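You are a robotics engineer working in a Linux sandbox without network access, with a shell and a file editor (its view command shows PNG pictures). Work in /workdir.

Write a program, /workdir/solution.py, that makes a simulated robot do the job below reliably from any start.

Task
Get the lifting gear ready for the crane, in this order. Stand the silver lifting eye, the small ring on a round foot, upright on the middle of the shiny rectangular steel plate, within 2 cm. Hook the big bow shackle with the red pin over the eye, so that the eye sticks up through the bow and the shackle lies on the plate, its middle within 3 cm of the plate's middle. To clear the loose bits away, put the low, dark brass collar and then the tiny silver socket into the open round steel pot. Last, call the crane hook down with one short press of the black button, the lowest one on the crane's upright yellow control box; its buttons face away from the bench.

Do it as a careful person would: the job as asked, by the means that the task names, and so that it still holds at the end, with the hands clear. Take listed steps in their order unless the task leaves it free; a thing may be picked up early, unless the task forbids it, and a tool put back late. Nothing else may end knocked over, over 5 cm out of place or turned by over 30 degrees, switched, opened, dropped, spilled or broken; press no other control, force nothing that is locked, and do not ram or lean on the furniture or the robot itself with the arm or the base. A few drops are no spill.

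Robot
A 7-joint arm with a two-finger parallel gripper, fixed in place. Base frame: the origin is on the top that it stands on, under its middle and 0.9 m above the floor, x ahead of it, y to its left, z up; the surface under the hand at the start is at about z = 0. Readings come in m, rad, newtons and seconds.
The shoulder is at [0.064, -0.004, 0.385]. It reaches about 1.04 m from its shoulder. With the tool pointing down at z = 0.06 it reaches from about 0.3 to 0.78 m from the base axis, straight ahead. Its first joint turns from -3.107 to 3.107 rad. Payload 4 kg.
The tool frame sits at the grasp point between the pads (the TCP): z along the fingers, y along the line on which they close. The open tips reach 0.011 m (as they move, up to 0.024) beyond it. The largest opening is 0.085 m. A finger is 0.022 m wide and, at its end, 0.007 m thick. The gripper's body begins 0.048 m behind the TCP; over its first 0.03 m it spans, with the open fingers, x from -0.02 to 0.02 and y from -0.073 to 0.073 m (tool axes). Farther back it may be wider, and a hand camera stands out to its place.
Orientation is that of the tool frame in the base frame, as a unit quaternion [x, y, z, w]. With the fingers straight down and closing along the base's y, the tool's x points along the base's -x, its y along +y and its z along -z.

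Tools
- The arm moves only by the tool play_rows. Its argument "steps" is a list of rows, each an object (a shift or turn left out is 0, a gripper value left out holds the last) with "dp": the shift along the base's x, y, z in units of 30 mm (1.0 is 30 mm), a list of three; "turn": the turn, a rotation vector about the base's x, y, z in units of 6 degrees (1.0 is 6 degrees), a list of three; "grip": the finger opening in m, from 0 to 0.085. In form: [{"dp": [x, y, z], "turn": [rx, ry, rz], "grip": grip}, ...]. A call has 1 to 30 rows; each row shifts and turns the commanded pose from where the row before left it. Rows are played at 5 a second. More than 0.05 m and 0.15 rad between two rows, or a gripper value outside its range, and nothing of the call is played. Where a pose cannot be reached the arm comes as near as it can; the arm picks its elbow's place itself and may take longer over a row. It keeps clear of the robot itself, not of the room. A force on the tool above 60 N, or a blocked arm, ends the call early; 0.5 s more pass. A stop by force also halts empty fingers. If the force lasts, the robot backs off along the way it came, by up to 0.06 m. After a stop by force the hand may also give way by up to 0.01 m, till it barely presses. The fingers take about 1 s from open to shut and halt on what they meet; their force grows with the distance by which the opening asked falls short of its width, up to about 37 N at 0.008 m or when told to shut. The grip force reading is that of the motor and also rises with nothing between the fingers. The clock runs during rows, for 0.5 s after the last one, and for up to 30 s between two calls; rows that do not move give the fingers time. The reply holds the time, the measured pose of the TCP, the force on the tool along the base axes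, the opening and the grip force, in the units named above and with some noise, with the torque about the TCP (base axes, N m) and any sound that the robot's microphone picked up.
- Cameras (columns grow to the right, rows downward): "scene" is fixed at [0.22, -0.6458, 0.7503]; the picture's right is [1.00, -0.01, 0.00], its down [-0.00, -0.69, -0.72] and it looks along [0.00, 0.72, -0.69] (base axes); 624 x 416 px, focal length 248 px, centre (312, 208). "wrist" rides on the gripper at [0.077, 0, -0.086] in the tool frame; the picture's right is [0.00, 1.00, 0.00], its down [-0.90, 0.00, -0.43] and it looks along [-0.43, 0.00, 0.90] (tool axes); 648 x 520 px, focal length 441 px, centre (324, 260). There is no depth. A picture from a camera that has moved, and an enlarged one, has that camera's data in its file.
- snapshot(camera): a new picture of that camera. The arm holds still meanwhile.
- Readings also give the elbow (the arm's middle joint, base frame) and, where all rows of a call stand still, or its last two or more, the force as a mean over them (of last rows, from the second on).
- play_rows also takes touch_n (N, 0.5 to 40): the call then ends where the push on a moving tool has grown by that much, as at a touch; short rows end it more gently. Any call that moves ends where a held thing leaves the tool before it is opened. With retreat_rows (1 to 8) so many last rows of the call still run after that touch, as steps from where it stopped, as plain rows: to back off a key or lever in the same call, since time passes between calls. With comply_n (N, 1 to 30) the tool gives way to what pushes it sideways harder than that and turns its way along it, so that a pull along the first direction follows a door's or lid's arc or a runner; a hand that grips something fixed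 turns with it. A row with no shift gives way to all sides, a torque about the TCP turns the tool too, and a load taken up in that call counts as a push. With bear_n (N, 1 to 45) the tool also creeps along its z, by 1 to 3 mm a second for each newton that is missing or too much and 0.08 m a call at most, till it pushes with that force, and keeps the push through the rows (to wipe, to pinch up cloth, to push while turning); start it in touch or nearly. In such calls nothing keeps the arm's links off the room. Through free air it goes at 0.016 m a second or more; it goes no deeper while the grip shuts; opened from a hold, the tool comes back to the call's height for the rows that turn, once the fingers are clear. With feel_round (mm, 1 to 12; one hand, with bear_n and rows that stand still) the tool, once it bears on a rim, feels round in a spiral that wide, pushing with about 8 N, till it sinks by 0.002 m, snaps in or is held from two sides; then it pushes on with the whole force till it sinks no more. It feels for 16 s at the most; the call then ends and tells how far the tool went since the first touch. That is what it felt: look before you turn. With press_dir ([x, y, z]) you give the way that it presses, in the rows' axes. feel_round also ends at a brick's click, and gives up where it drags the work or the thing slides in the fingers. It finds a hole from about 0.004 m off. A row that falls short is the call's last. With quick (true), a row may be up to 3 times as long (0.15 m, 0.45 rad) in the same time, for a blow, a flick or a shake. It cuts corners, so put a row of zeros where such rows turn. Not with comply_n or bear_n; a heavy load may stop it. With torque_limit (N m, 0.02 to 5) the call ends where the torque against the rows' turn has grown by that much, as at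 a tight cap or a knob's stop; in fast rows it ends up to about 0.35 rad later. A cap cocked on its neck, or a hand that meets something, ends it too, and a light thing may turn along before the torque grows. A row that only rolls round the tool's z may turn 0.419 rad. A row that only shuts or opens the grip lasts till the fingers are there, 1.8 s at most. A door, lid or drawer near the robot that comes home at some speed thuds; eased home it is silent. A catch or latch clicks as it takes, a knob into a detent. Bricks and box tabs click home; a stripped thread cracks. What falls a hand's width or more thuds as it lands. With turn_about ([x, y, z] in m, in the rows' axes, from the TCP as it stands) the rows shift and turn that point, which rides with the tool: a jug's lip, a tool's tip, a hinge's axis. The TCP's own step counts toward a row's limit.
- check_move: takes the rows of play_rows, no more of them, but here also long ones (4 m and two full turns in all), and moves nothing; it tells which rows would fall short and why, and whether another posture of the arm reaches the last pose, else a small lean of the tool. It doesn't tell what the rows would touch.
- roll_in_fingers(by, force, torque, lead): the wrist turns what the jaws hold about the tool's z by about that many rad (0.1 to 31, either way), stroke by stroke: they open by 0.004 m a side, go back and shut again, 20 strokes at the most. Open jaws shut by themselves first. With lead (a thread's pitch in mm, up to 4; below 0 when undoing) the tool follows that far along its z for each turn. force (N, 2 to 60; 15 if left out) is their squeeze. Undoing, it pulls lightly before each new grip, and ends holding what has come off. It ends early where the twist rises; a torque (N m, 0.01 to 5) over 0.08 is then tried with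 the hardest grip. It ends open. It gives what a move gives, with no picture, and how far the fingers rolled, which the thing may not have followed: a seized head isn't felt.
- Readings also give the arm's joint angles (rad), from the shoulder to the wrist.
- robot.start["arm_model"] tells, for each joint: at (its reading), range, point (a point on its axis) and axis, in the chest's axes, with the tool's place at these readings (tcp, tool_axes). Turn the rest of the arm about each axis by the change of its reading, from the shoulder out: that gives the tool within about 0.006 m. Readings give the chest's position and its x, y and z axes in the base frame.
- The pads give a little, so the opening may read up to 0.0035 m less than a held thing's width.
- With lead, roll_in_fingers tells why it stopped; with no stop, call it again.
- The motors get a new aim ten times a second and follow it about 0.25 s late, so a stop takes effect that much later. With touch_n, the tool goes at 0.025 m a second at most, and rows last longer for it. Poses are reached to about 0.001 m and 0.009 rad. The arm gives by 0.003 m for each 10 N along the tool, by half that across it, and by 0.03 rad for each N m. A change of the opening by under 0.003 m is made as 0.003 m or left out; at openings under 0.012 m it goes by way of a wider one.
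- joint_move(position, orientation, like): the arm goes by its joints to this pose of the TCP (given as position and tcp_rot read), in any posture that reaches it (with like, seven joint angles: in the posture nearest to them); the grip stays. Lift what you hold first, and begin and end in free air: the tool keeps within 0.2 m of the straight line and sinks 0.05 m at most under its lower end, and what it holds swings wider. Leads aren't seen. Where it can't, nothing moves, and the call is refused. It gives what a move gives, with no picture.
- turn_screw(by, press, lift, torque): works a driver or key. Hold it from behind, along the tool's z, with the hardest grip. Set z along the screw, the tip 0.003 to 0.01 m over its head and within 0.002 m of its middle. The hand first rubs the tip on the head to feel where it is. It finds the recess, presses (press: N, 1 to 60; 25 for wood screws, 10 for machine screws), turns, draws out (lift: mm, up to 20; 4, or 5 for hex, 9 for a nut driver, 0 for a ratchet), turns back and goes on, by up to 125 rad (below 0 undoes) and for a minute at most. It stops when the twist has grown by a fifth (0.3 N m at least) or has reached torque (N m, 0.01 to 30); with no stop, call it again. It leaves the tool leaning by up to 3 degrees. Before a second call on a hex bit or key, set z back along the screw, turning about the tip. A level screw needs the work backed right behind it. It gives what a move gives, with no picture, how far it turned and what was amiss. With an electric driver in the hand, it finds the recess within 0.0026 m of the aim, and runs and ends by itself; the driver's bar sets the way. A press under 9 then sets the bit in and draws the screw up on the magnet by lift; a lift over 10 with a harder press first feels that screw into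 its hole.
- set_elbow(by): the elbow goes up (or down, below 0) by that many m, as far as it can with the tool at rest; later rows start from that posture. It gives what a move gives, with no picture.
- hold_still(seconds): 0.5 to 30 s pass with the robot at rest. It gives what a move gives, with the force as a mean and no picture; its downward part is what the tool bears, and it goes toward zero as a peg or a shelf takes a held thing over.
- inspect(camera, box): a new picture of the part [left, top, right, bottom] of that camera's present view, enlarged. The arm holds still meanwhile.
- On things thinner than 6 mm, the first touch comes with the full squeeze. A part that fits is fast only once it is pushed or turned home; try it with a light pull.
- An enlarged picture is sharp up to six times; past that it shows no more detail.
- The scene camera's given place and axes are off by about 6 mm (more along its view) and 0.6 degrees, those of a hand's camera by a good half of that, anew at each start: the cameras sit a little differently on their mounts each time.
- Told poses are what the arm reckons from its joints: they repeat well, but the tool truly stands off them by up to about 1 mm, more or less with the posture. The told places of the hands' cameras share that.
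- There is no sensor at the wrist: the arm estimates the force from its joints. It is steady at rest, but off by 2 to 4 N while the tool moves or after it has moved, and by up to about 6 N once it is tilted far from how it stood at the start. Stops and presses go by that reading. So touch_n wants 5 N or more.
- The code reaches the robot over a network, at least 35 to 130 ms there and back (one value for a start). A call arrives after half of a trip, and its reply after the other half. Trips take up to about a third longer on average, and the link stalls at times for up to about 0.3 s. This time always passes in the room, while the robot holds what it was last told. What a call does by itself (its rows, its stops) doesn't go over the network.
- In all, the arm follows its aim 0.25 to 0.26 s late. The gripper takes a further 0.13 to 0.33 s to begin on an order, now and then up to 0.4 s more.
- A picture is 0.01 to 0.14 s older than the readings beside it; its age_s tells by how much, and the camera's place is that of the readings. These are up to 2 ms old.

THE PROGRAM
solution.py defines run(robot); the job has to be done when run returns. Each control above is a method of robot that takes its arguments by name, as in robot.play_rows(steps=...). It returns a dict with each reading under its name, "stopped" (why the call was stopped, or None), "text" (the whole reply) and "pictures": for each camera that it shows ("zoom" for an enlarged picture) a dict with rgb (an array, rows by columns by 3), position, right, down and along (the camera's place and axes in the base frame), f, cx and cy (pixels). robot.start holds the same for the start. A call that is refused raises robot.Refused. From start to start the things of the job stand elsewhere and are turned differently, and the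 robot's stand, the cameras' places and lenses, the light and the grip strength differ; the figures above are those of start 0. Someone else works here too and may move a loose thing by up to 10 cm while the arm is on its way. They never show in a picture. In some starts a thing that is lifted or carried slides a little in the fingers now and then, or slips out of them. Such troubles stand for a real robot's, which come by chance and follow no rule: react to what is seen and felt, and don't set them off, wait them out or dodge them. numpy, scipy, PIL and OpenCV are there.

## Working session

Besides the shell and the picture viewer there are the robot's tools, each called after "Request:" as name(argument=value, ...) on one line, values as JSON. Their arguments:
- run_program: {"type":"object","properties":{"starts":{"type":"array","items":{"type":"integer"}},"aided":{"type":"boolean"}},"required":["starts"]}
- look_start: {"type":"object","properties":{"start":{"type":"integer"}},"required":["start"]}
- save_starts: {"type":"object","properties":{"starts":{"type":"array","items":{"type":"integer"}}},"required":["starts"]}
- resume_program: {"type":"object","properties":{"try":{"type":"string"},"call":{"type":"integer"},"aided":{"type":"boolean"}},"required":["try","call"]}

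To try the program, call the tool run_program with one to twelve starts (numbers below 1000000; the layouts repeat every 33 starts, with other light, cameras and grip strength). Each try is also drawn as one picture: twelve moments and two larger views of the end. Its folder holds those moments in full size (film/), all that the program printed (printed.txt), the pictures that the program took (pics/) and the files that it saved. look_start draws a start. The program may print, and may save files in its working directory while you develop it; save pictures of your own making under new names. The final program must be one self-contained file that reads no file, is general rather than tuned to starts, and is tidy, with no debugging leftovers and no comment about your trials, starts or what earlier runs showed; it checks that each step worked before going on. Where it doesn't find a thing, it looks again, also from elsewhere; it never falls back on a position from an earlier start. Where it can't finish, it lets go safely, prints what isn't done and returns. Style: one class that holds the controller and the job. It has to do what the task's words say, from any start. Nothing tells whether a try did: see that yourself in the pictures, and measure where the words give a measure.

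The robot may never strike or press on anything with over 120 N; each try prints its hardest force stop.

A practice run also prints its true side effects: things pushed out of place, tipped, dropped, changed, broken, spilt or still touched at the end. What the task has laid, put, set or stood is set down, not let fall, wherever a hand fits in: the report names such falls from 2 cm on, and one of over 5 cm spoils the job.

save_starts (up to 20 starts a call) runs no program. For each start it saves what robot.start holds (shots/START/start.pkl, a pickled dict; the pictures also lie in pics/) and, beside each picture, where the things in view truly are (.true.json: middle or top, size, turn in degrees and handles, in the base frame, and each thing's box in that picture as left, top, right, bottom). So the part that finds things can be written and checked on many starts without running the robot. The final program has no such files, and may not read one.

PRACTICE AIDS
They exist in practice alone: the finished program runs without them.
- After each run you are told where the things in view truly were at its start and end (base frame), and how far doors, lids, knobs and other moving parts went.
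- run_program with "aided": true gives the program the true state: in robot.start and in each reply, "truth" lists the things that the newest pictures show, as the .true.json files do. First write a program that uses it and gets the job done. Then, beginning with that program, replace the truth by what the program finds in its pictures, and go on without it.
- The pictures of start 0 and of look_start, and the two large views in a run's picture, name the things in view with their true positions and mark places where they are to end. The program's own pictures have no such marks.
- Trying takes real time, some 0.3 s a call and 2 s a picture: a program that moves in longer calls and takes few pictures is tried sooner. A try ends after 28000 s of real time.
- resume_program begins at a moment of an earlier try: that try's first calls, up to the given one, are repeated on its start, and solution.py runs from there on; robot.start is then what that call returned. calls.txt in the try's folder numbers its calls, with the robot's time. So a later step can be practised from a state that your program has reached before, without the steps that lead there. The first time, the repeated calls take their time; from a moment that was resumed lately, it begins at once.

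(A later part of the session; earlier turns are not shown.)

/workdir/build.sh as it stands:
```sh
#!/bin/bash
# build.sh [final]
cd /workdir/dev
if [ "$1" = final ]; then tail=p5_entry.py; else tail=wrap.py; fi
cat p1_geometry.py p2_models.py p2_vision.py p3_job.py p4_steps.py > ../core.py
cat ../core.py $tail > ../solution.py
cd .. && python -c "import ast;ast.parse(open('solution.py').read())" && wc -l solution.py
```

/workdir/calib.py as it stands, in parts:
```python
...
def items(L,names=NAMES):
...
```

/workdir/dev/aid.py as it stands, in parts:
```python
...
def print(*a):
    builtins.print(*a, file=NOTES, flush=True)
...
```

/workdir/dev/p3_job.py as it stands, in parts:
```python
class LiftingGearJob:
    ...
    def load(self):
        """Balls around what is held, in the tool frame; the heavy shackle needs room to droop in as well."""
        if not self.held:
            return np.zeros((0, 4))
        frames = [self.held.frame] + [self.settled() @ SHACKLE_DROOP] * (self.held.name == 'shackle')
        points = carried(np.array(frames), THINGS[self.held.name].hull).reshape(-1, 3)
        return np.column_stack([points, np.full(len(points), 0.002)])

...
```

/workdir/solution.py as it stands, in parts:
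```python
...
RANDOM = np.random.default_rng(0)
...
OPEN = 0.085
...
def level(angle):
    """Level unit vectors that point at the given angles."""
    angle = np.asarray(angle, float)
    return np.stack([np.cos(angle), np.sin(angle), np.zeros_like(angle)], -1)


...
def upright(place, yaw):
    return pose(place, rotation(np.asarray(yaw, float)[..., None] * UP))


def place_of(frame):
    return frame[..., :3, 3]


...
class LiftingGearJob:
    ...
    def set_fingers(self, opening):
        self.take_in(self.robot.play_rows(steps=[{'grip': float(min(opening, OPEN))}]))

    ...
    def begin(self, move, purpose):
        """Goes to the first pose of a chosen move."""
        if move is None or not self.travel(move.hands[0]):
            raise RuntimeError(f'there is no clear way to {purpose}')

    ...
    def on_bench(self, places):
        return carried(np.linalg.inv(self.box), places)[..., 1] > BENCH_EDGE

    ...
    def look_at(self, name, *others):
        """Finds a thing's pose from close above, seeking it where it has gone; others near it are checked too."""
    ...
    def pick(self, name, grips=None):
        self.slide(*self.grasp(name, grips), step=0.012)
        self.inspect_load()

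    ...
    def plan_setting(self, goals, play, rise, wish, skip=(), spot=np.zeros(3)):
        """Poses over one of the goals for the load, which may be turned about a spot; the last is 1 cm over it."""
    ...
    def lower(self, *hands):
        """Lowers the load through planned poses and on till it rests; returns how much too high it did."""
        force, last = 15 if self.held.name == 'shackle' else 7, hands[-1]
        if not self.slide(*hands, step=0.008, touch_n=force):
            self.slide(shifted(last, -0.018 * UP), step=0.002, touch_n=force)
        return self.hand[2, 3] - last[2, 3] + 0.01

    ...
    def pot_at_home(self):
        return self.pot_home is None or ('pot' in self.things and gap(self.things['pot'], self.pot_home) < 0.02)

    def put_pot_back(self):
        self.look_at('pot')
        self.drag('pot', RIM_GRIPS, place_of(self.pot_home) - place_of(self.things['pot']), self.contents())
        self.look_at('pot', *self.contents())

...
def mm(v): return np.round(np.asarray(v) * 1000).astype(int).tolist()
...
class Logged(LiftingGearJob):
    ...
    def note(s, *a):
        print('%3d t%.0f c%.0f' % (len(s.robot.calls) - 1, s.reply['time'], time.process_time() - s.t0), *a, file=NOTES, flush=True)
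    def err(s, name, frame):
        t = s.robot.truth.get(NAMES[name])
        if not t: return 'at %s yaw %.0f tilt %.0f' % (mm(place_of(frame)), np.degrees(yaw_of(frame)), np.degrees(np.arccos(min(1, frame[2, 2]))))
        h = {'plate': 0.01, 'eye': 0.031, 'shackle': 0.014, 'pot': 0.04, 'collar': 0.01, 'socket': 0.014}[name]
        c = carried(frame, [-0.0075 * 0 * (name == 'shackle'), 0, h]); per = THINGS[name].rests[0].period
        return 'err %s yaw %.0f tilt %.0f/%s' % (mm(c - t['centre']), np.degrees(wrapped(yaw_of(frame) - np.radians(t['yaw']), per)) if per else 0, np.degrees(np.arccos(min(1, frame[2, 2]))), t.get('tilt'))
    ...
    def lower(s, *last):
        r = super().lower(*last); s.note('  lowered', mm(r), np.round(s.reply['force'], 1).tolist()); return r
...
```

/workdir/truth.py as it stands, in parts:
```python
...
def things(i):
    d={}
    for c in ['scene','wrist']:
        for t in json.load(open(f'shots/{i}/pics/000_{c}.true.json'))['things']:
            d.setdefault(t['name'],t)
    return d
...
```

```bash
cd /workdir && cat runs/025_start2021/printed.txt | head; cat runs/025_start2021/notes.txt | cut -c1-170 | head -150
```

```text
  0 t434 c0 get_bearings
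  6 t454 c1   box scene True 0.53 [553, -447, 0] -1.0 err [-5, -3, 0]
 10 t467 c3   box wrist True 0.80 [559, -446, 0] -1.0 err [1, -2, 0]
 10 t467 c3 seek ['plate', 'pot', 'shackle', 'eye', 'collar', 'socket']
 13 t473 c5   confirm shackle True 0.86  leak 0.00 err [1, -1, -1] yaw -0 tilt 0/3
 14 t473 c7   confirm eye False 0.25   err [30, 245, -20] yaw -36 tilt 0/0
 15 t473 c8   confirm collar True 0.85  leak 0.01 err [1, -1, 0] yaw 0 tilt 0/0
 18 t485 c10   confirm pot True 0.86  leak 0.00 err [3, -2, 0] yaw 0 tilt 0/0
 21 t494 c15   confirm eye False 0.35   err [-39, 305, -20] yaw 4 tilt 0/0
 23 t505 c17   confirm plate True 0.89  leak 0.00 err [1, -1, 0] yaw 0 tilt 0/0
 24 t505 c20   confirm eye True 0.79  leak 0.05 err [2, -1, 0] yaw 0 tilt 0/0
 25 t505 c20   confirm socket False 0.28   err [-186, 11, 26] yaw 0 tilt 0/90
 26 t505 c20   confirm socket False 0.25   err [-166, 352, 6] yaw 0 tilt 0/90
 30 t518 c21   confirm socket False 0.24   err [39, 421, 6] yaw 0 tilt 0/90
 33 t524 c22   confirm socket False 0.25   err [-216, 366, 6] yaw 0 tilt 0/90
 36 t531 c23   confirm socket False 0.19   err [-7, 5, 6] yaw 0 tilt 0/90
 39 t535 c24   confirm socket False 0.25   err [12, -2, 6] yaw 0 tilt 0/90
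 42 t542 c25   confirm socket False 0.33   err [-96, 425, 6] yaw 0 tilt 0/90
 50 t562 c29   confirm socket False 0.24/0.30/0.34/0.30/0.32/0.20   err [40, 422, 6] yaw 0 tilt 0/90
 53 t566 c31   confirm socket False 0.24/0.21/0.27/0.22/0.16/0.32   err [-3, 7, 1] yaw 0 tilt 90/90
 54 t566 c32   confirm socket False 0.25/0.47/0.49/0.24/0.08/0.27/0.29/0.26/0.29/0.28/0.27  leak 0.38 err [-210, 42, 21] yaw 0 tilt 90/90
 57 t573 c34   confirm socket False 0.24/0.32/0.16/0.23/0.40/0.28   err [-215, 352, 6] yaw 0 tilt 0/90
 58 t573 c34   confirm socket False 0.51/0.33/0.31/0.16/0.17/0.40  leak 0.00 err [-164, 361, 1] yaw 0 tilt 90/90
 59 t573 c35   confirm socket False 0.28/0.28/0.29/0.34/0.25/0.28   err [-168, 335, 6] yaw 0 tilt 0/90
 62 t580 c36   confirm socket True 0.74  leak 0.02 err [1, -1, 1] yaw 0 tilt 90/90
 62 t580 c36 stand_eye
 62 t580 c36 look_at plate
 64 t585 c37   confirm plate True 0.99/0.99   err [2, -1, 0] yaw 1 tilt 0/0
 64 t585 c37 look_at eye
 67 t586 c37   confirm eye True 0.82/0.82   err [2, 0, 0] yaw 0 tilt 0/0
 67 t586 c37 grasp eye
 68 t587 c38   plan plan_grasp [0.0, 0.0, 0.0, 1.78]
 71 t591 c38   confirm eye True 0.76/0.76   err [2, 0, 0] yaw 0 tilt 0/0
 75 t594 c38   confirm eye True 0.78/0.78   err [2, 0, 0] yaw 0 tilt 0/0
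 78 t601 c38   load eye  [0, 0, 52] err [0, 1, -1] yaw -0 tilt 0/0 op 0.0128
 78 t601 c38 bring plate
 78 t601 c39   plan plan_setting [0.0, 0.0, 0.0, 1.0]
 79 t606 c39   load eye  [0, 0, 52] err [0, -1, 0] yaw 1 tilt 0/0 op 0.0128
 80 t606 c39   confirm plate True 0.87/0.87   err [3, -2, 0] yaw 0 tilt 0/0
 82 t611 c39 stopped stopped in row 9: the force on the tool changed by [0.0, 0.2, -1.6]
 82 t613 c39   lowered 0 [0.0, 0.2, -1.6]
 82 t613 c39 let_go
 85 t617 c39 look_at eye plate
 88 t619 c40   confirm eye True 0.84/0.84   err [1, -2, 0] yaw 0 tilt 0/0
 88 t619 c40   confirm plate True 0.99/0.99   err [2, -2, 0] yaw 1 tilt 0/0
 88 t619 c40 hook_shackle
 88 t619 c40 look_at shackle
 91 t623 c40   confirm shackle True 0.85/0.85   err [2, -2, -1] yaw -0 tilt 0/3
 91 t623 c41   plan plan_grasp [-0.0, -0.0, -0.0, 0.75]
 91 t623 c41 grasp shackle
 92 t624 c42   plan plan_grasp [-0.0, -0.0, -0.0, 0.02]
 94 t628 c42   confirm shackle True 0.82/0.82   err [2, -1, -1] yaw 0 tilt 0/3
 97 t630 c42   confirm shackle True 0.79/0.79   err [2, -1, -1] yaw 0 tilt 0/3
100 t636 c42 stopped stopped in row 9: the held thing left the tool; th [1.1, 1.1, 1.2]
100 t638 c42 SETBACK the shackle slipped out of the fingers
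100 t638 c42 recover
102 t640 c42 hook_shackle
102 t640 c42 look_at shackle
102 t640 c42 seek ['shackle']
106 t645 c45   confirm shackle True 0.84  leak 0.01 err [2, -1, -1] yaw 0 tilt 0/3
109 t648 c45   confirm shackle True 0.84/0.84   err [2, -1, -1] yaw 0 tilt 0/3
109 t648 c46   plan plan_grasp [-0.0, 0.0, -0.0, 0.49]
109 t648 c46 grasp shackle
110 t651 c47   plan plan_grasp [0.0, 0.0, 0.0, 0.51]
112 t653 c47   confirm shackle True 0.82/0.82   err [2, 0, -1] yaw 0 tilt 0/3
115 t655 c47   confirm shackle True 0.80/0.80   err [2, 0, -1] yaw 0 tilt 0/3
119 t664 c47   load shackle 0.81/0.81/0.68/0.44 [25, -1, 17] err [1, 0, -1] yaw -0 tilt 1/3 op 0.0751
119 t664 c47 bring eye
119 t664 c48   plan plan_setting [0.0, -0.0, 0.0, 1.44]
121 t671 c49   load shackle 0.29/0.59/0.59/0.80 [17, -2, 26] err [1, -1, 1] yaw -0 tilt 34/37 op 0.0748
123 t671 c50   confirm eye True 0.62/0.62/0.65/0.33/0.35/0.49/0.52/0.51/0.35   err [1, -2, 0] yaw 1 tilt 0/0
125 t674 c50   load shackle 0.28/0.78/0.77/0.81 [24, -2, 23] err [1, -1, 1] yaw -1 tilt 13/16 op 0.0748
127 t674 c50   confirm eye True 0.72/0.72   err [2, -1, 0] yaw 0 tilt 0/0
130 t678 c50 stopped stopped in row 7: the force on the tool changed by [1.3, 0.0, -8.2]
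130 t680 c50   lowered 7 [1.3, 0.0, -8.2]
132 t682 c50   load shackle 0.29/0.79/0.59/0.80 [19, -2, 34] err [1, -2, 1] yaw -1 tilt 37/42 op 0.0739
134 t682 c51   confirm eye True 0.28/0.54/0.65/0.31/0.33/0.46/0.54/0.56/0.30   err [2, -2, 0] yaw 0 tilt 0/0
137 t687 c51 stopped stopped in row 8: the force on the tool changed by [1.7, 0.4, -7.4]
137 t689 c51   lowered 3 [1.7, 0.4, -7.4]
137 t689 c51 let_go
139 t692 c51 look_at shackle eye plate
142 t694 c51   confirm shackle True 0.80/0.80   err [1, -2, -1] yaw -0 tilt 0/3
143 t694 c51   confirm eye True 0.68/0.86   err [1, -2, 0] yaw -0 tilt 0/0
143 t694 c51   confirm plate True 0.91/0.92   err [1, -2, 0] yaw 1 tilt 0/0
143 t694 c52 stand_eye
143 t694 c52 look_at plate
145 t696 c52   confirm plate True 0.93/0.93   err [1, -2, 0] yaw 1 tilt 0/0
145 t696 c52 grasp shackle
146 t697 c53   plan plan_grasp [0.0, 0.0, 0.0, 0.5]
148 t700 c53   confirm shackle True 0.76/0.76   err [2, -2, -1] yaw -0 tilt 0/3
151 t702 c54   confirm shackle True 0.71/0.71/0.50/0.77/0.48/0.65/0.49/0.66/0.61/0.53/0.57/0.62/0.52/0.48/0.49/0.52   err [1, -2, 1] yaw -0 tilt 1/3
155 t711 c55   load shackle 0.33/0.82/0.81/0.83 [20, -2, 24] err [0, -2, 2] yaw -0 tilt 24/27 op 0.0748
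155 t711 c55 put_aside
155 t711 c55   plan plan_setting [-0.01, 0.0, -0.0, 97.97]
158 t720 c57 stopped stopped in row 7: the force on the tool changed by [1.5, 0.1, -8.3]
158 t722 c57   lowered 5 [1.5, 0.1, -8.3]
158 t722 c57 let_go
160 t725 c57 look_at eye
163 t728 c57   confirm eye True 0.29/0.80  leak 0.14 err [2, -1, 0] yaw -0 tilt 0/0
163 t728 c57 grasp eye
164 t729 c58   plan plan_grasp [-0.0, 0.01, -0.0, 1.6]
167 t731 c58   confirm eye True 0.79/0.79   err [3, -1, 0] yaw 0 tilt 0/0
171 t734 c58   confirm eye True 0.80/0.80   err [3, -1, 0] yaw 0 tilt 0/0
174 t741 c58   load eye  [0, 0, 51] err [1, 0, 0] yaw -0 tilt 0/0 op 0.0128
174 t741 c58 bring plate
174 t741 c59   plan plan_setting [0.0, 0.0, 0.0, 1.0]
175 t744 c59   load eye  [0, 0, 51] err [2, 0, 0] yaw -0 tilt 0/0 op 0.0128
176 t744 c59   confirm plate True 0.87/0.87   err [2, -2, 0] yaw 0 tilt 0/0
178 t749 c59 stopped stopped in row 9: the force on the tool changed by [1.1, 0.7, -2.9]
178 t751 c59   lowered 0 [1.1, 0.7, -2.9]
178 t751 c59 let_go
181 t756 c59 look_at eye plate
184 t758 c60   confirm eye True 0.84/0.84   err [1, -2, 0] yaw -0 tilt 0/0
184 t758 c60   confirm plate True 0.99/0.99   err [2, -2, 0] yaw 1 tilt 0/0
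184 t758 c60 hook_shackle
184 t758 c60 look_at shackle
187 t761 c60   confirm shackle True 0.85/0.85   err [2, -1, 0] yaw -0 tilt 0/3
187 t761 c61   plan plan_grasp [0.0, 0.0, -0.0, 0.51]
187 t761 c61 grasp shackle
188 t763 c62   plan plan_grasp [0.0, 0.0, 0.0, 0.5]
190 t765 c62   confirm shackle True 0.82/0.82   err [2, -1, 0] yaw -0 tilt 0/3
193 t767 c62   confirm shackle True 0.81/0.81   err [2, -1, 0] yaw -0 tilt 0/3
197 t775 c62   load shackle 0.39/0.75/0.78/0.83 [19, -2, 23] err [1, -2, 2] yaw 0 tilt 30/34 op 0.0748
197 t775 c62 bring eye
197 t775 c63   plan plan_setting [-0.0, -0.0, 0.0, 1.7]
199 t780 c64   load shackle 0.83/0.84/0.67/0.83 [19, -2, 23] err [1, -2, 1] yaw 0 tilt 30/34 op 0.0748
201 t780 c65   confirm eye True 0.61/0.61/0.62/0.29/0.40/0.49/0.55/0.48/0.33   err [2, -2, 0] yaw -0 tilt 0/0
203 t783 c65   load shackle 0.38/0.81/0.78/0.81 [23, -1, 21] err [1, -2, 2] yaw 0 tilt 18/22 op 0.0748
205 t783 c65   confirm eye True 0.73/0.74   err [2, -1, 0] yaw -0 tilt 0/0
208 t787 c65 stopped stopped in row 8: the force on the tool changed by [0.5, 0.2, -11.5]
208 t789 c65   lowered 3 [0.5, 0.2, -11.5]
208 t789 c65 let_go
210 t792 c65 look_at shackle eye plate
213 t794 c65   confirm shackle True 0.80/0.80   err [1, -2, 0] yaw 0 tilt 0/3
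214 t794 c66   confirm eye True 0.83/0.83   err [1, -1, 0] yaw 0 tilt 0/0
214 t794 c66   confirm plate True 0.96/0.96   err [2, -2, 0] yaw 1 tilt 0/0
214 t794 c66 put_in_pot collar
214 t794 c66 look_at pot
217 t801 c66   confirm pot True 0.91/0.91   err [1, 0, 0] yaw 0 tilt 0/0
217 t801 c66 look_at collar
220 t805 c67   confirm collar True 0.82/0.82   err [1, -1, 0] yaw 0 tilt 0/0
220 t805 c68   plan plan_grasp [0.72, 0.01, 0.0, 0.26]
220 t805 c68 grasp collar
221 t806 c68   plan plan_grasp [0.72, 0.01, -0.0, 0.19]
224 t809 c68   confirm collar True 0.80/0.80   err [0, 0, 0] yaw 0 tilt 0/0
228 t811 c69   confirm collar True 0.79/0.79   err [0, 0, 0] yaw 0 tilt 0/0
231 t818 c69   load collar  [0, 0, 33] err [0, 1, 0] yaw 0 tilt 1/1 op 0.0313
231 t818 c69 bring pot
231 t818 c70   plan plan_release [-3.33, -0.58, -0.0, 0.01, -0.0, 0.05]
233 t830 c70   load collar  [0, 0, 33] err [0, 0, 0] yaw 0 tilt 34/34 op 0.0313
```

View /workdir/runs/025_start2021/film.png

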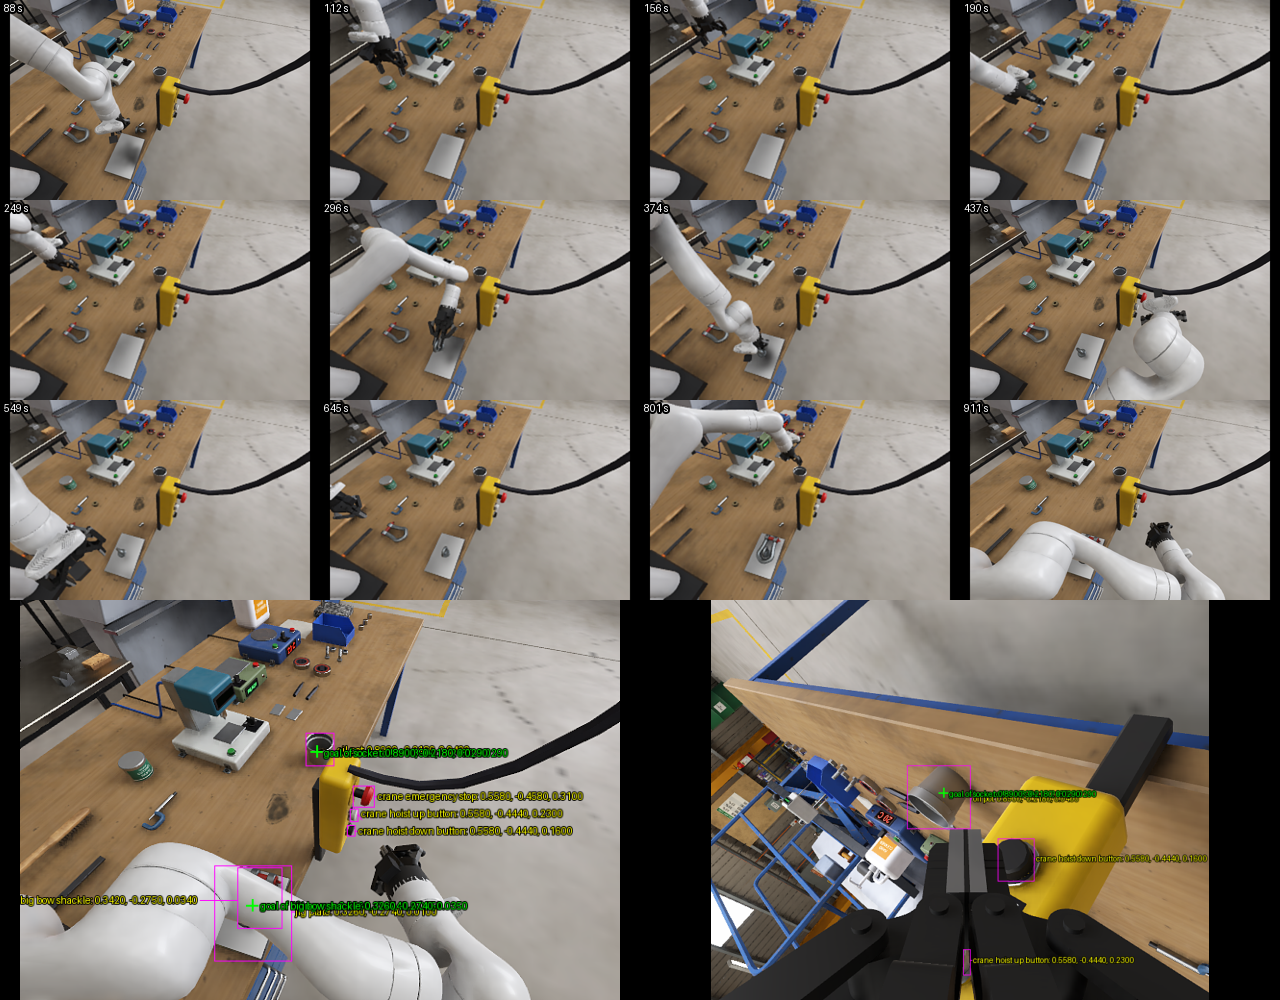

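```bash
cd /workdir && grep -n "stopped\|SETBACK\|END" runs/025_start2021/notes.txt | cut -c1-150; python - <<'E'
import pickle
L=pickle.load(open('runs/025_start2021/log.pkl','rb'))
for i,(n,k,c,s) in enumerate(L[:14]):
    print(i,n,c['time'],c['position'],c.get('stopped'),c['force'],[ (t['name'],{a:b for a,b in t.items() if a in('slid','travel','value','joint','at')},t['centre']) for t in c.get('truth') or [] if 'emerg' in t['name']])
for i,(n,k,c,s) in enumerate(L):
    for t in (c or {}).get('truth') or []:
        if 'emerg' in t['name']: print(i,t); break
    else: continue
    break
E
tail -32 runs/025_start2021/notes.txt | cut -c1-150; diff <(head -235 runs/025_start2021/calls.txt) <(head -235 runs/024_start2021/calls.txt) | head -20
```

```text
40: 82 t611 c39 stopped stopped in row 9: the force on the tool changed by [0.0, 0.2, -1.6]
54:100 t636 c42 stopped stopped in row 9: the held thing left the tool; th [1.1, 1.1, 1.2]
55:100 t638 c42 SETBACK the shackle slipped out of the fingers
74:130 t678 c50 stopped stopped in row 7: the force on the tool changed by [1.3, 0.0, -8.2]
78:137 t687 c51 stopped stopped in row 8: the force on the tool changed by [1.7, 0.4, -7.4]
95:158 t720 c57 stopped stopped in row 7: the force on the tool changed by [1.5, 0.1, -8.3]
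109:178 t749 c59 stopped stopped in row 9: the force on the tool changed by [1.1, 0.7, -2.9]
130:208 t787 c65 stopped stopped in row 8: the force on the tool changed by [0.5, 0.2, -11.5]
192:290 t911 c82 END [np.True_, np.True_, np.True_, np.True_, True, True]
0 start 434.5 [0.522, -0.5498, 0.2959] None [1.9, 1.9, 1.4] [('crane emergency stop', {}, [0.558, -0.458, 0.31])]
1 play_rows 436.4 [0.522, -0.5498, 0.2959] None [1.9, 1.9, 1.4] [('crane emergency stop', {}, [0.558, -0.458, 0.31])]
249 t852 c72   confirm socket True 0.58/0.53   err [2, 0, 1] yaw 0 tilt 90/90
249 t852 c73   plan plan_grasp [0.0, 0.03, -0.0, 1.21]
249 t852 c73 grasp socket
250 t854 c73   plan plan_grasp [-0.0, 0.03, -0.0, 1.44]
253 t857 c73   confirm socket True 0.66/0.66   err [1, 0, 1] yaw 0 tilt 90/90
257 t860 c74   confirm socket True 0.66/0.66   err [1, 0, 1] yaw 0 tilt 90/90
260 t867 c74   load socket  [-14, -1, 17] err [1, 0, 0] yaw 0 tilt 90/90 op 0.0191
260 t867 c74 bring pot
260 t867 c75   plan plan_release [-0.38, 0.54, 0.0, 0.0, -0.0, 0.06]
261 t873 c75   load socket  [-14, -1, 17] err [1, 0, 1] yaw 0 tilt 60/60 op 0.0191
263 t873 c75   confirm pot True 0.87/0.87   err [1, 0, 0] yaw 0 tilt 0/0
265 t879 c75 let_go
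266 t879 c75 MOVED socket [891, -219, 54] [869, -220, 21] 155.0 42
268 t884 c75 look_at pot socket
271 t885 c76   confirm pot True 0.91/0.91   err [1, 0, 0] yaw 0 tilt 0/0
272 t885 c76   confirm socket False 0.24/0.42/0.21/0.31/0.32/0.32/0.22   err [30, 0, -5] yaw 0 tilt 90/42
273 t885 c78   confirm socket False 0.37/0.33/0.36/0.36/0.38/0.36   err [33, 0, -1] yaw 0 tilt 0/42
274 t885 c78   confirm socket False 0.42/0.28/0.24/0.25/0.16/0.43   err [13, -18, -5] yaw 0 tilt 90/42
275 t885 c79   confirm socket False 0.23/0.20/0.23/0.23/0.22/0.17/0.16/0.26/0.23/0.28/0.28   err [9, 22, -5] yaw 0 tilt 90/42
276 t885 c79   confirm socket False 0.44/0.32/0.34/0.29/0.53/0.48 LOOKS  err [33, 1, -6] yaw 0 tilt 90/42
277 t885 c79   confirm socket False 0.21/0.24/0.23/0.22/0.22/0.21   err [10, -13, -1] yaw 0 tilt 0/42
277 t885 c79 call_hook
277 t885 c79 look_at plate
279 t894 c80   confirm plate True 0.96/0.96   err [2, -1, 0] yaw 1 tilt 0/0
279 t894 c80 look_at shackle eye plate
282 t895 c80   confirm shackle True 0.80/0.80   err [1, -1, 0] yaw 0 tilt 0/3
283 t895 c80   confirm eye True 0.80/0.80   err [2, 0, 0] yaw -0 tilt 0/0
283 t895 c80   confirm plate True 0.95/0.95   err [2, -1, 0] yaw 1 tilt 0/0
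285 t899 c81   box wrist True 0.67 [562, -445, 0] 2.1 err [4, -1, 0]
286 t901 c81   plan plan_press [-1.85, -0.64, 0.68]
289 t907 c82 heard click
290 t911 c82 END [np.True_, np.True_, np.True_, np.True_, True, True]
161,165c161,165
< 161 316.7 s play_rows
< 162 318.0 s play_rows
< 163 319.8 s play_rows
< 164 321.1 s play_rows
< 165 326.0 s play_rows
---
> 161 316.8 s play_rows
> 162 318.1 s play_rows
> 163 319.9 s play_rows
> 164 321.2 s play_rows
> 165 326.1 s play_rows
167,235c167,235
< 167 326.1 s inspect
< 168 331.6 s play_rows
< 169 331.7 s snapshot
< 170 331.7 s inspect
< 171 333.4 s play_rows
< 172 339.6 s play_rows
< 173 339.7 s snapshotTraceback (most recent call last):
  File "<stdin>", line 4, in <module>
KeyError: 'time'
```

```bash
cd /workdir && cat > dev/test_pot.py <<'E'


class Logged(Logged):
    planted = ()
    def steps(s):
        return super().steps()[2:5]
    def put_in_pot(s, name):
        if name not in s.planted:
            s.planted += (name,)
            if not s.pot_at_home(): s.put_pot_back()
            s.look_at('pot'); s.look_at(name); s.pick(name)
            pot = place_of(s.things['pot'])
            angles = RANDOM.uniform(-np.pi, np.pi, 200)
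            places = pot * [1, 1, 0] + level(angles) * (0.074 if name == 'collar' else 0.066)
            places = places[s.on_bench(places - 0.04 * s.box[:3, 1])]
            goals = upright(places, RANDOM.uniform(-np.pi, np.pi, len(places))) @ s.held.lying
            move = s.plan_setting(goals, (0.01, 0.01, 0.01), 0.11, lambda p: 0 * p[:, 0])
            s.begin(move, 'plant'); s.lower(move.hands[-1]); s.let_go(0.012, move.hands[0])
            s.set_fingers(OPEN); s.look_at(name)
            s.note('PLANTED', name, mm(place_of(s.things[name]) - pot)); s.hemmed_in = True
        return super().put_in_pot(name)
    def drag(s, *a):
        s.note('  DRAG change', np.round(a[2], 3).tolist())
        r = super().drag(*a); s.note('  DRAGGED', s.err(a[0], s.things[a[0]])); return r
    def let_go(s, *a):
        s.note('  width', s.held.width, s.opening, s.reply['grasp_force']); return super().let_go(*a)
E
./build.sh && cat dev/test_pot.py >> solution.py && python -c "import solution"
```

```text
1703 solution.py
```

Request:
run_program(starts=[2021,2,8,13], aided=true)

```text
start 2021: the program ran to its end; ended at 672 s after 577 calls; force stops 1, the hardest at 176 N; side effects: none; picture: runs/026_start2021/film.png
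truly, at the start (base frame, m): lifting eye middle [0.486, -0.027, 0.031], turned -46.0 degrees; jig plate middle [0.326, -0.274, 0.01], turned -173.0 degrees; big bow shackle middle [0.315, 0.025, 0.014], turned -90.0 degrees; brass collar middle [0.517, 0.07, 0.01], turned -26.0 degrees; oil pot middle [0.891, -0.219, 0.04], turned 81.0 degrees; socket middle [0.473, -0.266, 0.014], turned -164.0 degrees; crane hoist down button middle [0.558, -0.444, 0.16], slid to -0.0 (shut 0.0, open 0.005); micrometer middle [0.466, 0.144, 0.008], turned -3.0 degrees; dot marker stylus middle [0.83, 0.12, 0.174], slid to 0.0 (shut 0.0, open 0.058); dot marker mark button middle [0.745, 0.055, 0.059], slid to -0.0 (shut 0.0, open 0.005); paste tin middle [0.57, 0.33, 0.035], turned -3.0 degrees; dot marker power switch middle [0.905, 0.07, 0.065], turned to 0.0 degrees (shut 0.0, open 90.0)
truly, at the end (base frame, m): lifting eye middle [0.486, -0.027, 0.031], turned -46.0 degrees; jig plate middle [0.326, -0.274, 0.01], turned -173.0 degrees; big bow shackle middle [0.315, 0.025, 0.014], turned -90.0 degrees; oil pot middle [0.898, -0.22, 0.04], turned 82.0 degrees; socket middle [0.918, -0.228, 0.034], turned 86.0 degrees; crane hoist down button middle [0.558, -0.444, 0.16], slid to -0.0 (shut 0.0, open 0.005); dot marker mark button middle [0.745, 0.055, 0.059], slid to -0.0 (shut 0.0, open 0.005); dot marker stylus middle [0.83, 0.12, 0.174], slid to 0.0 (shut 0.0, open 0.058); dot marker power switch middle [0.905, 0.07, 0.065], turned to 0.0 degrees (shut 0.0, open 90.0); micrometer middle [0.466, 0.144, 0.008], turned -3.0 degrees; paste tin middle [0.57, 0.33, 0.035], turned -3.0 degrees
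truly, parts that move: crane hoist down button slides from 0 (shut) to 5 (open) mm: -0 at the start, -0 to -0 on the way, -0 at the end; dot marker stylus slides from 0 (shut) to 58 (open) mm: 0 at the start, 0 to 0 on the way, 0 at the end; dot marker mark button slides from 0 (shut) to 5 (open) mm: -0 at the start, -0 to -0 on the way, -0 at the end; dot marker power switch turns from 0 (shut) to 90 (open) degrees: 0 at the start, 0 to 0 on the way, 0 at the end; crane emergency stop slides from 0 (shut) to 12 (open) mm: 0 at the start, 0 to 0 on the way, 0 at the end; crane hoist up button slides from 0 (shut) to 5 (open) mm: -0 at the start, -0 to -0 on the way, -0 at the end; demagnetiser power switch turns from 0 (shut) to 90 (open) degrees: 90 at the start, 90 to 90 on the way, 90 at the end
Not done: put the socket into the pot (the socket does not keep still)

start 2: the program ran to its end; ended at 323 s after 222 calls; force stops 0; side effects: none; picture: runs/026_start2/film.png
truly, at the start (base frame, m): lifting eye middle [0.512, -0.058, 0.031], turned 36.0 degrees; jig plate middle [0.42, -0.291, 0.01], turned 0.0 degrees; big bow shackle middle [0.375, -0.122, 0.014], turned -90.0 degrees; brass collar middle [0.601, 0.013, 0.01], turned 74.0 degrees; oil pot middle [0.786, -0.109, 0.04], turned -69.0 degrees; socket middle [0.747, -0.208, 0.014], turned 117.0 degrees; crane hoist down button middle [0.558, -0.444, 0.16], slid to -0.0 (shut 0.0, open 0.005); crane hoist up button middle [0.558, -0.444, 0.23], slid to -0.0 (shut 0.0, open 0.005); crane emergency stop middle [0.558, -0.47, 0.31], slid to 0.0 (shut 0.0, open 0.012); micrometer middle [0.498, 0.053, 0.008], turned -3.0 degrees; dot marker mark button middle [0.745, 0.055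, 0.059], slid to -0.0 (shut 0.0, open 0.005)
truly, at the end (base frame, m): lifting eye middle [0.512, -0.058, 0.031], turned 36.0 degrees; jig plate middle [0.42, -0.291, 0.01], turned 0.0 degrees; big bow shackle middle [0.375, -0.122, 0.014], turned -90.0 degrees; brass collar middle [0.793, -0.121, 0.016], turned -85.0 degrees; oil pot middle [0.786, -0.107, 0.04], turned -77.0 degrees; socket middle [0.796, -0.094, 0.02], turned 116.0 degrees; crane hoist down button middle [0.558, -0.444, 0.16], slid to -0.0 (shut 0.0, open 0.005); dot marker mark button middle [0.745, 0.055, 0.059], slid to -0.0 (shut 0.0, open 0.005); dot marker stylus middle [0.83, 0.12, 0.174], slid to 0.0 (shut 0.0, open 0.058); dot marker power switch middle [0.905, 0.07, 0.065], turned to 0.0 degrees (shut 0.0, open 90.0); crane hoist up button middle [0.558, -0.444, 0.23], slid to -0.0 (shut 0.0, open 0.005); micrometer middle [0.498, 0.053, 0.008], turned -3.0 degrees; data plate middle [1.08, -0.02, 0.003], turned -3.0 degrees; crane emergency stop middle [0.558, -0.47, 0.31], slid to 0.0 (shut 0.0, open 0.012); data plate middle [1.08, 0.06, 0.003], turned 4.0 degrees
truly, parts that move: crane hoist down button slides from 0 (shut) to 5 (open) mm: -0 at the start, -0 to -0 on the way, -0 at the end; crane hoist up button slides from 0 (shut) to 5 (open) mm: -0 at the start, -0 to -0 on the way, -0 at the end; crane emergency stop slides from 0 (shut) to 12 (open) mm: 0 at the start, 0 to 0 on the way, 0 at the end; dot marker mark button slides from 0 (shut) to 5 (open) mm: -0 at the start, -0 to -0 on the way, -0 at the end; dot marker stylus slides from 0 (shut) to 58 (open) mm: 0 at the start, 0 to 0 on the way, 0 at the end; dot marker power switch turns from 0 (shut) to 90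 (open) degrees: 0 at the start, 0 to 0 on the way, 0 at the end

start 8: the program ran to its end; ended at 340 s after 201 calls; force stops 0; side effects: none; picture: runs/026_start8/film.png
truly, at the start (base frame, m): lifting eye middle [0.486, -0.027, 0.031], turned -46.0 degrees; jig plate middle [0.326, -0.274, 0.01], turned -173.0 degrees; big bow shackle middle [0.315, 0.025, 0.014], turned -90.0 degrees; brass collar middle [0.517, 0.07, 0.01], turned -26.0 degrees; oil pot middle [0.891, -0.219, 0.04], turned 81.0 degrees; socket middle [0.473, -0.266, 0.014], turned -164.0 degrees; crane hoist down button middle [0.558, -0.444, 0.16], slid to -0.0 (shut 0.0, open 0.005); crane emergency stop middle [0.558, -0.47, 0.31], slid to 0.0 (shut 0.0, open 0.012); crane hoist up button middle [0.558, -0.444, 0.23], slid to -0.0 (shut 0.0, open 0.005)
truly, at the end (base frame, m): lifting eye middle [0.486, -0.027, 0.031], turned -46.0 degrees; jig plate middle [0.326, -0.274, 0.01], turned -173.0 degrees; big bow shackle middle [0.315, 0.025, 0.014], turned -90.0 degrees; brass collar middle [0.909, -0.218, 0.016], turned 157.0 degrees; oil pot middle [0.895, -0.219, 0.04], turned 80.0 degrees; socket middle [0.895, -0.243, 0.014], turned 87.0 degrees; crane hoist down button middle [0.558, -0.444, 0.16], slid to -0.0 (shut 0.0, open 0.005); dot marker mark button middle [0.745, 0.055, 0.059], slid to -0.0 (shut 0.0, open 0.005); dot marker power switch middle [0.905, 0.07, 0.065], turned to 0.0 degrees (shut 0.0, open 90.0); dot marker stylus middle [0.83, 0.12, 0.174], slid to 0.0 (shut 0.0, open 0.058); data plate middle [1.08, -0.02, 0.003], turned -3.0 degrees; crane hoist up button middle [0.558, -0.444, 0.23], slid to -0.0 (shut 0.0, open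 0.005); crane emergency stop middle [0.558, -0.47, 0.31], slid to 0.0 (shut 0.0, open 0.012); data plate middle [1.08, 0.06, 0.003], turned 4.0 degrees
truly, parts that move: crane hoist down button slides from 0 (shut) to 5 (open) mm: -0 at the start, -0 to -0 on the way, -0 at the end; crane emergency stop slides from 0 (shut) to 12 (open) mm: 0 at the start, 0 to 0 on the way, 0 at the end; crane hoist up button slides from 0 (shut) to 5 (open) mm: -0 at the start, -0 to -0 on the way, -0 at the end; dot marker mark button slides from 0 (shut) to 5 (open) mm: -0 at the start, -0 to -0 on the way, -0 at the end; dot marker stylus slides from 0 (shut) to 58 (open) mm: 0 at the start, 0 to 0 on the way, 0 at the end; dot marker power switch turns from 0 (shut) to 90 (open) degrees: 0 at the start, 0 to 0 on the way, 0 at the end; demagnetiser power switch turns from 0 (shut) to 90 (open) degrees: 90 at the start, 90 to 90 on the way, 90 at the end

start 13: the program ran to its end; ended at 213 s after 135 calls; force stops 0; side effects: none; picture: runs/026_start13/film.png
truly, at the start (base frame, m): lifting eye middle [0.366, -0.176, 0.031], turned 52.0 degrees; jig plate middle [0.231, -0.27, 0.01], turned 52.0 degrees; big bow shackle middle [0.362, -0.021, 0.014], turned -135.0 degrees; brass collar middle [0.424, -0.198, 0.01], turned 39.0 degrees; oil pot middle [0.696, -0.578, 0.04], turned -56.0 degrees; socket middle [0.542, -0.522, 0.014], turned -44.0 degrees; crane hoist down button middle [0.187, -0.531, 0.16], slid to -0.0 (shut 0.0, open 0.005)
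truly, at the end (base frame, m): lifting eye middle [0.366, -0.176, 0.031], turned 52.0 degrees; jig plate middle [0.231, -0.27, 0.01], turned 52.0 degrees; big bow shackle middle [0.362, -0.021, 0.014], turned -135.0 degrees; brass collar middle [0.706, -0.594, 0.016], turned -138.0 degrees; oil pot middle [0.694, -0.581, 0.04], turned -57.0 degrees; socket middle [0.713, -0.59, 0.04], turned 98.0 degrees; dot marker power switch middle [0.795, -0.414, 0.065], turned to 0.0 degrees (shut 0.0, open 90.0); dot marker mark button middle [0.672, -0.311, 0.059], slid to -0.0 (shut 0.0, open 0.005); data plate middle [0.856, -0.601, 0.003], turned -48.0 degrees; data plate middle [0.912, -0.544, 0.003], turned -41.0 degrees; micrometer middle [0.643, -0.157, 0.008], turned -48.0 degrees
truly, parts that move: crane hoist down button slides from 0 (shut) to 5 (open) mm: -0 at the start, -0 to -0 on the way, -0 at the end; crane emergency stop slides from 0 (shut) to 12 (open) mm: 0 at the start, 0 to 0 on the way, 0 at the end; dot marker mark button slides from 0 (shut) to 5 (open) mm: -0 at the start, -0 to -0 on the way, -0 at the end; crane hoist up button slides from 0 (shut) to 5 (open) mm: -0 at the start, -0 to -0 on the way, -0 at the end; dot marker power switch turns from 0 (shut) to 90 (open) degrees: 0 at the start, 0 to 0 on the way, 0 at the end; demagnetiser power switch turns from 0 (shut) to 90 (open) degrees: 90 at the start, 90 to 90 on the way, 90 at the end
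```

```bash
cd /workdir && grep -n "stopped\|SETBACK\|END\|PLANTED\|DRAG\|NO PLAN\|TRAVEL\|MOVED\|width\|heard" runs/026_start2021/notes.txt | cut -c1-170 | head -70
```

```text
25: 55 t76 c18   NO PLAN plan_setting
29: 60 t86 c18 stopped stopped in row 9: the force on the tool changed by [0.5, -0.1, 1.3]
31: 60 t89 c18   width 0.0313 0.0313 30.2
42: 74 t106 c21 MOVED brass collar [581, 62, 10] [517, 64, 10] -19.0 0
53: 93 t136 c25   width 0.0351 0.0348 30.2
55: 94 t136 c25 MOVED brass collar [905, -226, 51] [912, -230, 16] 107.0 0
68:117 t166 c30   NO PLAN plan_setting
72:122 t178 c31 stopped stopped in row 10: the force on the tool changed b [1.3, 0.3, 1.1]
74:122 t180 c31   width 0.0171 0.0171 29.6
89:142 t205 c36 heard thud
90:142 t205 c36 stopped stopped in row 8: the held thing left the tool; th [0.8, 0.0, 0.4]
91:142 t209 c36 SETBACK the socket slipped out of the fingers
119:178 t261 c45   width 0.0191 0.0191 29.9
121:179 t261 c45 MOVED socket [917, -219, 58] [918, -228, 34] 86.0 84
152:237 t342 c73 stopped stopped in row 6: the force on the tool passed its [-10.5, -1.7, 48.2]
153:237 t343 c73 SETBACK the socket slipped out of the fingers
195:294 t405 c95 SETBACK the socket does not keep still
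228:340 t447 c110 SETBACK the socket does not keep still
264:392 t496 c129 SETBACK the socket does not keep still
296:437 t539 c144 SETBACK the socket does not keep still
329:486 t584 c160 SETBACK the socket does not keep still
360:530 t626 c175 SETBACK the socket does not keep still
393:576 t670 c191 SETBACK the socket does not keep still
395:577 t672 c191 END [np.True_, np.False_, True]
```

```bash
cd /workdir && for s in 2 8 13; do echo == $s; grep -n "stopped\|SETBACK\|END\|PLANTED\|DRAG\|NO PLAN\|TRAVEL\|width\|heard" runs/026_start$s/notes.txt | cut -c1-150 | head -40; done
```

```text
== 2
24: 48 t74 c15 stopped stopped in row 10: the force on the tool changed b [1.7, 1.0, 0.6]
26: 48 t76 c15   width 0.0356 0.0356 35.7
30: 54 t83 c15 PLANTED collar [-75, 8, 0]
37: 60 t88 c16   DRAG change [-0.06, -0.154, 0.0]
45: 70 t108 c18   width 0.0052 0.0048 32.8
47: 73 t113 c18   DRAGGED err [3, 1, 0] yaw 0 tilt 0/0
63: 96 t147 c22   width 0.0312 0.0312 35.5
72:106 t159 c23   DRAG change [0.064, 0.156, 0.0]
80:116 t178 c25   width 0.0043 0.0043 32.8
82:119 t183 c25   DRAGGED err [4, -1, 0] yaw 0 tilt 0/0
98:147 t216 c30 stopped stopped in row 9: the force on the tool changed by [0.0, 2.2, 1.2]
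100:147 t219 c30   width 0.0196 0.0192 35.8
104:153 t225 c30 PLANTED socket [-59, -31, 0]
111:159 t229 c31   DRAG change [-0.044, -0.17, 0.0]
119:169 t250 c33   width 0.0041 0.0041 31.6
121:172 t255 c33   DRAGGED err [5, 1, 0] yaw 0 tilt 0/0
137:194 t285 c38   width 0.0168 0.0168 35.4
145:204 t295 c39   DRAG change [0.054, 0.174, 0.0]
154:214 t316 c40   width 0.0028 0.0028 31.1
156:217 t320 c40   DRAGGED err [-2, -4, 0] yaw 0 tilt 0/0
161:222 t322 c41 END [np.True_, np.True_, np.True_]
== 8
13: 69 t135 c22 SETBACK the pot is not to be seen
27:103 t183 c31   NO PLAN plan_setting
31:108 t196 c33 stopped stopped in row 8: the force on the tool changed by [0.3, 1.7, 1.6]
33:108 t198 c33   width 0.0348 0.0348 29.3
50:132 t241 c37   width 0.0355 0.0355 28.8
65:156 t271 c43   NO PLAN plan_setting
69:160 t280 c44 stopped stopped in row 9: the held thing left the tool; th [0.9, -0.2, 0.5]
70:160 t283 c44 SETBACK the socket slipped out of the fingers
96:194 t333 c53   width 0.0192 0.0192 28.4
102:201 t339 c54 END [np.True_, np.True_, True]
== 13
24: 46 t64 c16   NO PLAN plan_setting
28: 51 t75 c16 stopped stopped in row 8: the force on the tool changed by [0.1, 1.2, -0.5]
30: 51 t78 c16   width 0.0312 0.0312 43.9
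47: 75 t120 c21   width 0.0312 0.0312 43.5
62: 99 t149 c26   NO PLAN plan_setting
66:104 t160 c27 stopped stopped in row 9: the force on the tool changed by [-1.5, 1.3, 2.5]
68:104 t162 c27   width 0.0168 0.0168 43.8
85:128 t202 c32   width 0.0168 0.0168 43.4
90:135 t213 c32 END [np.True_, np.True_, True]
```

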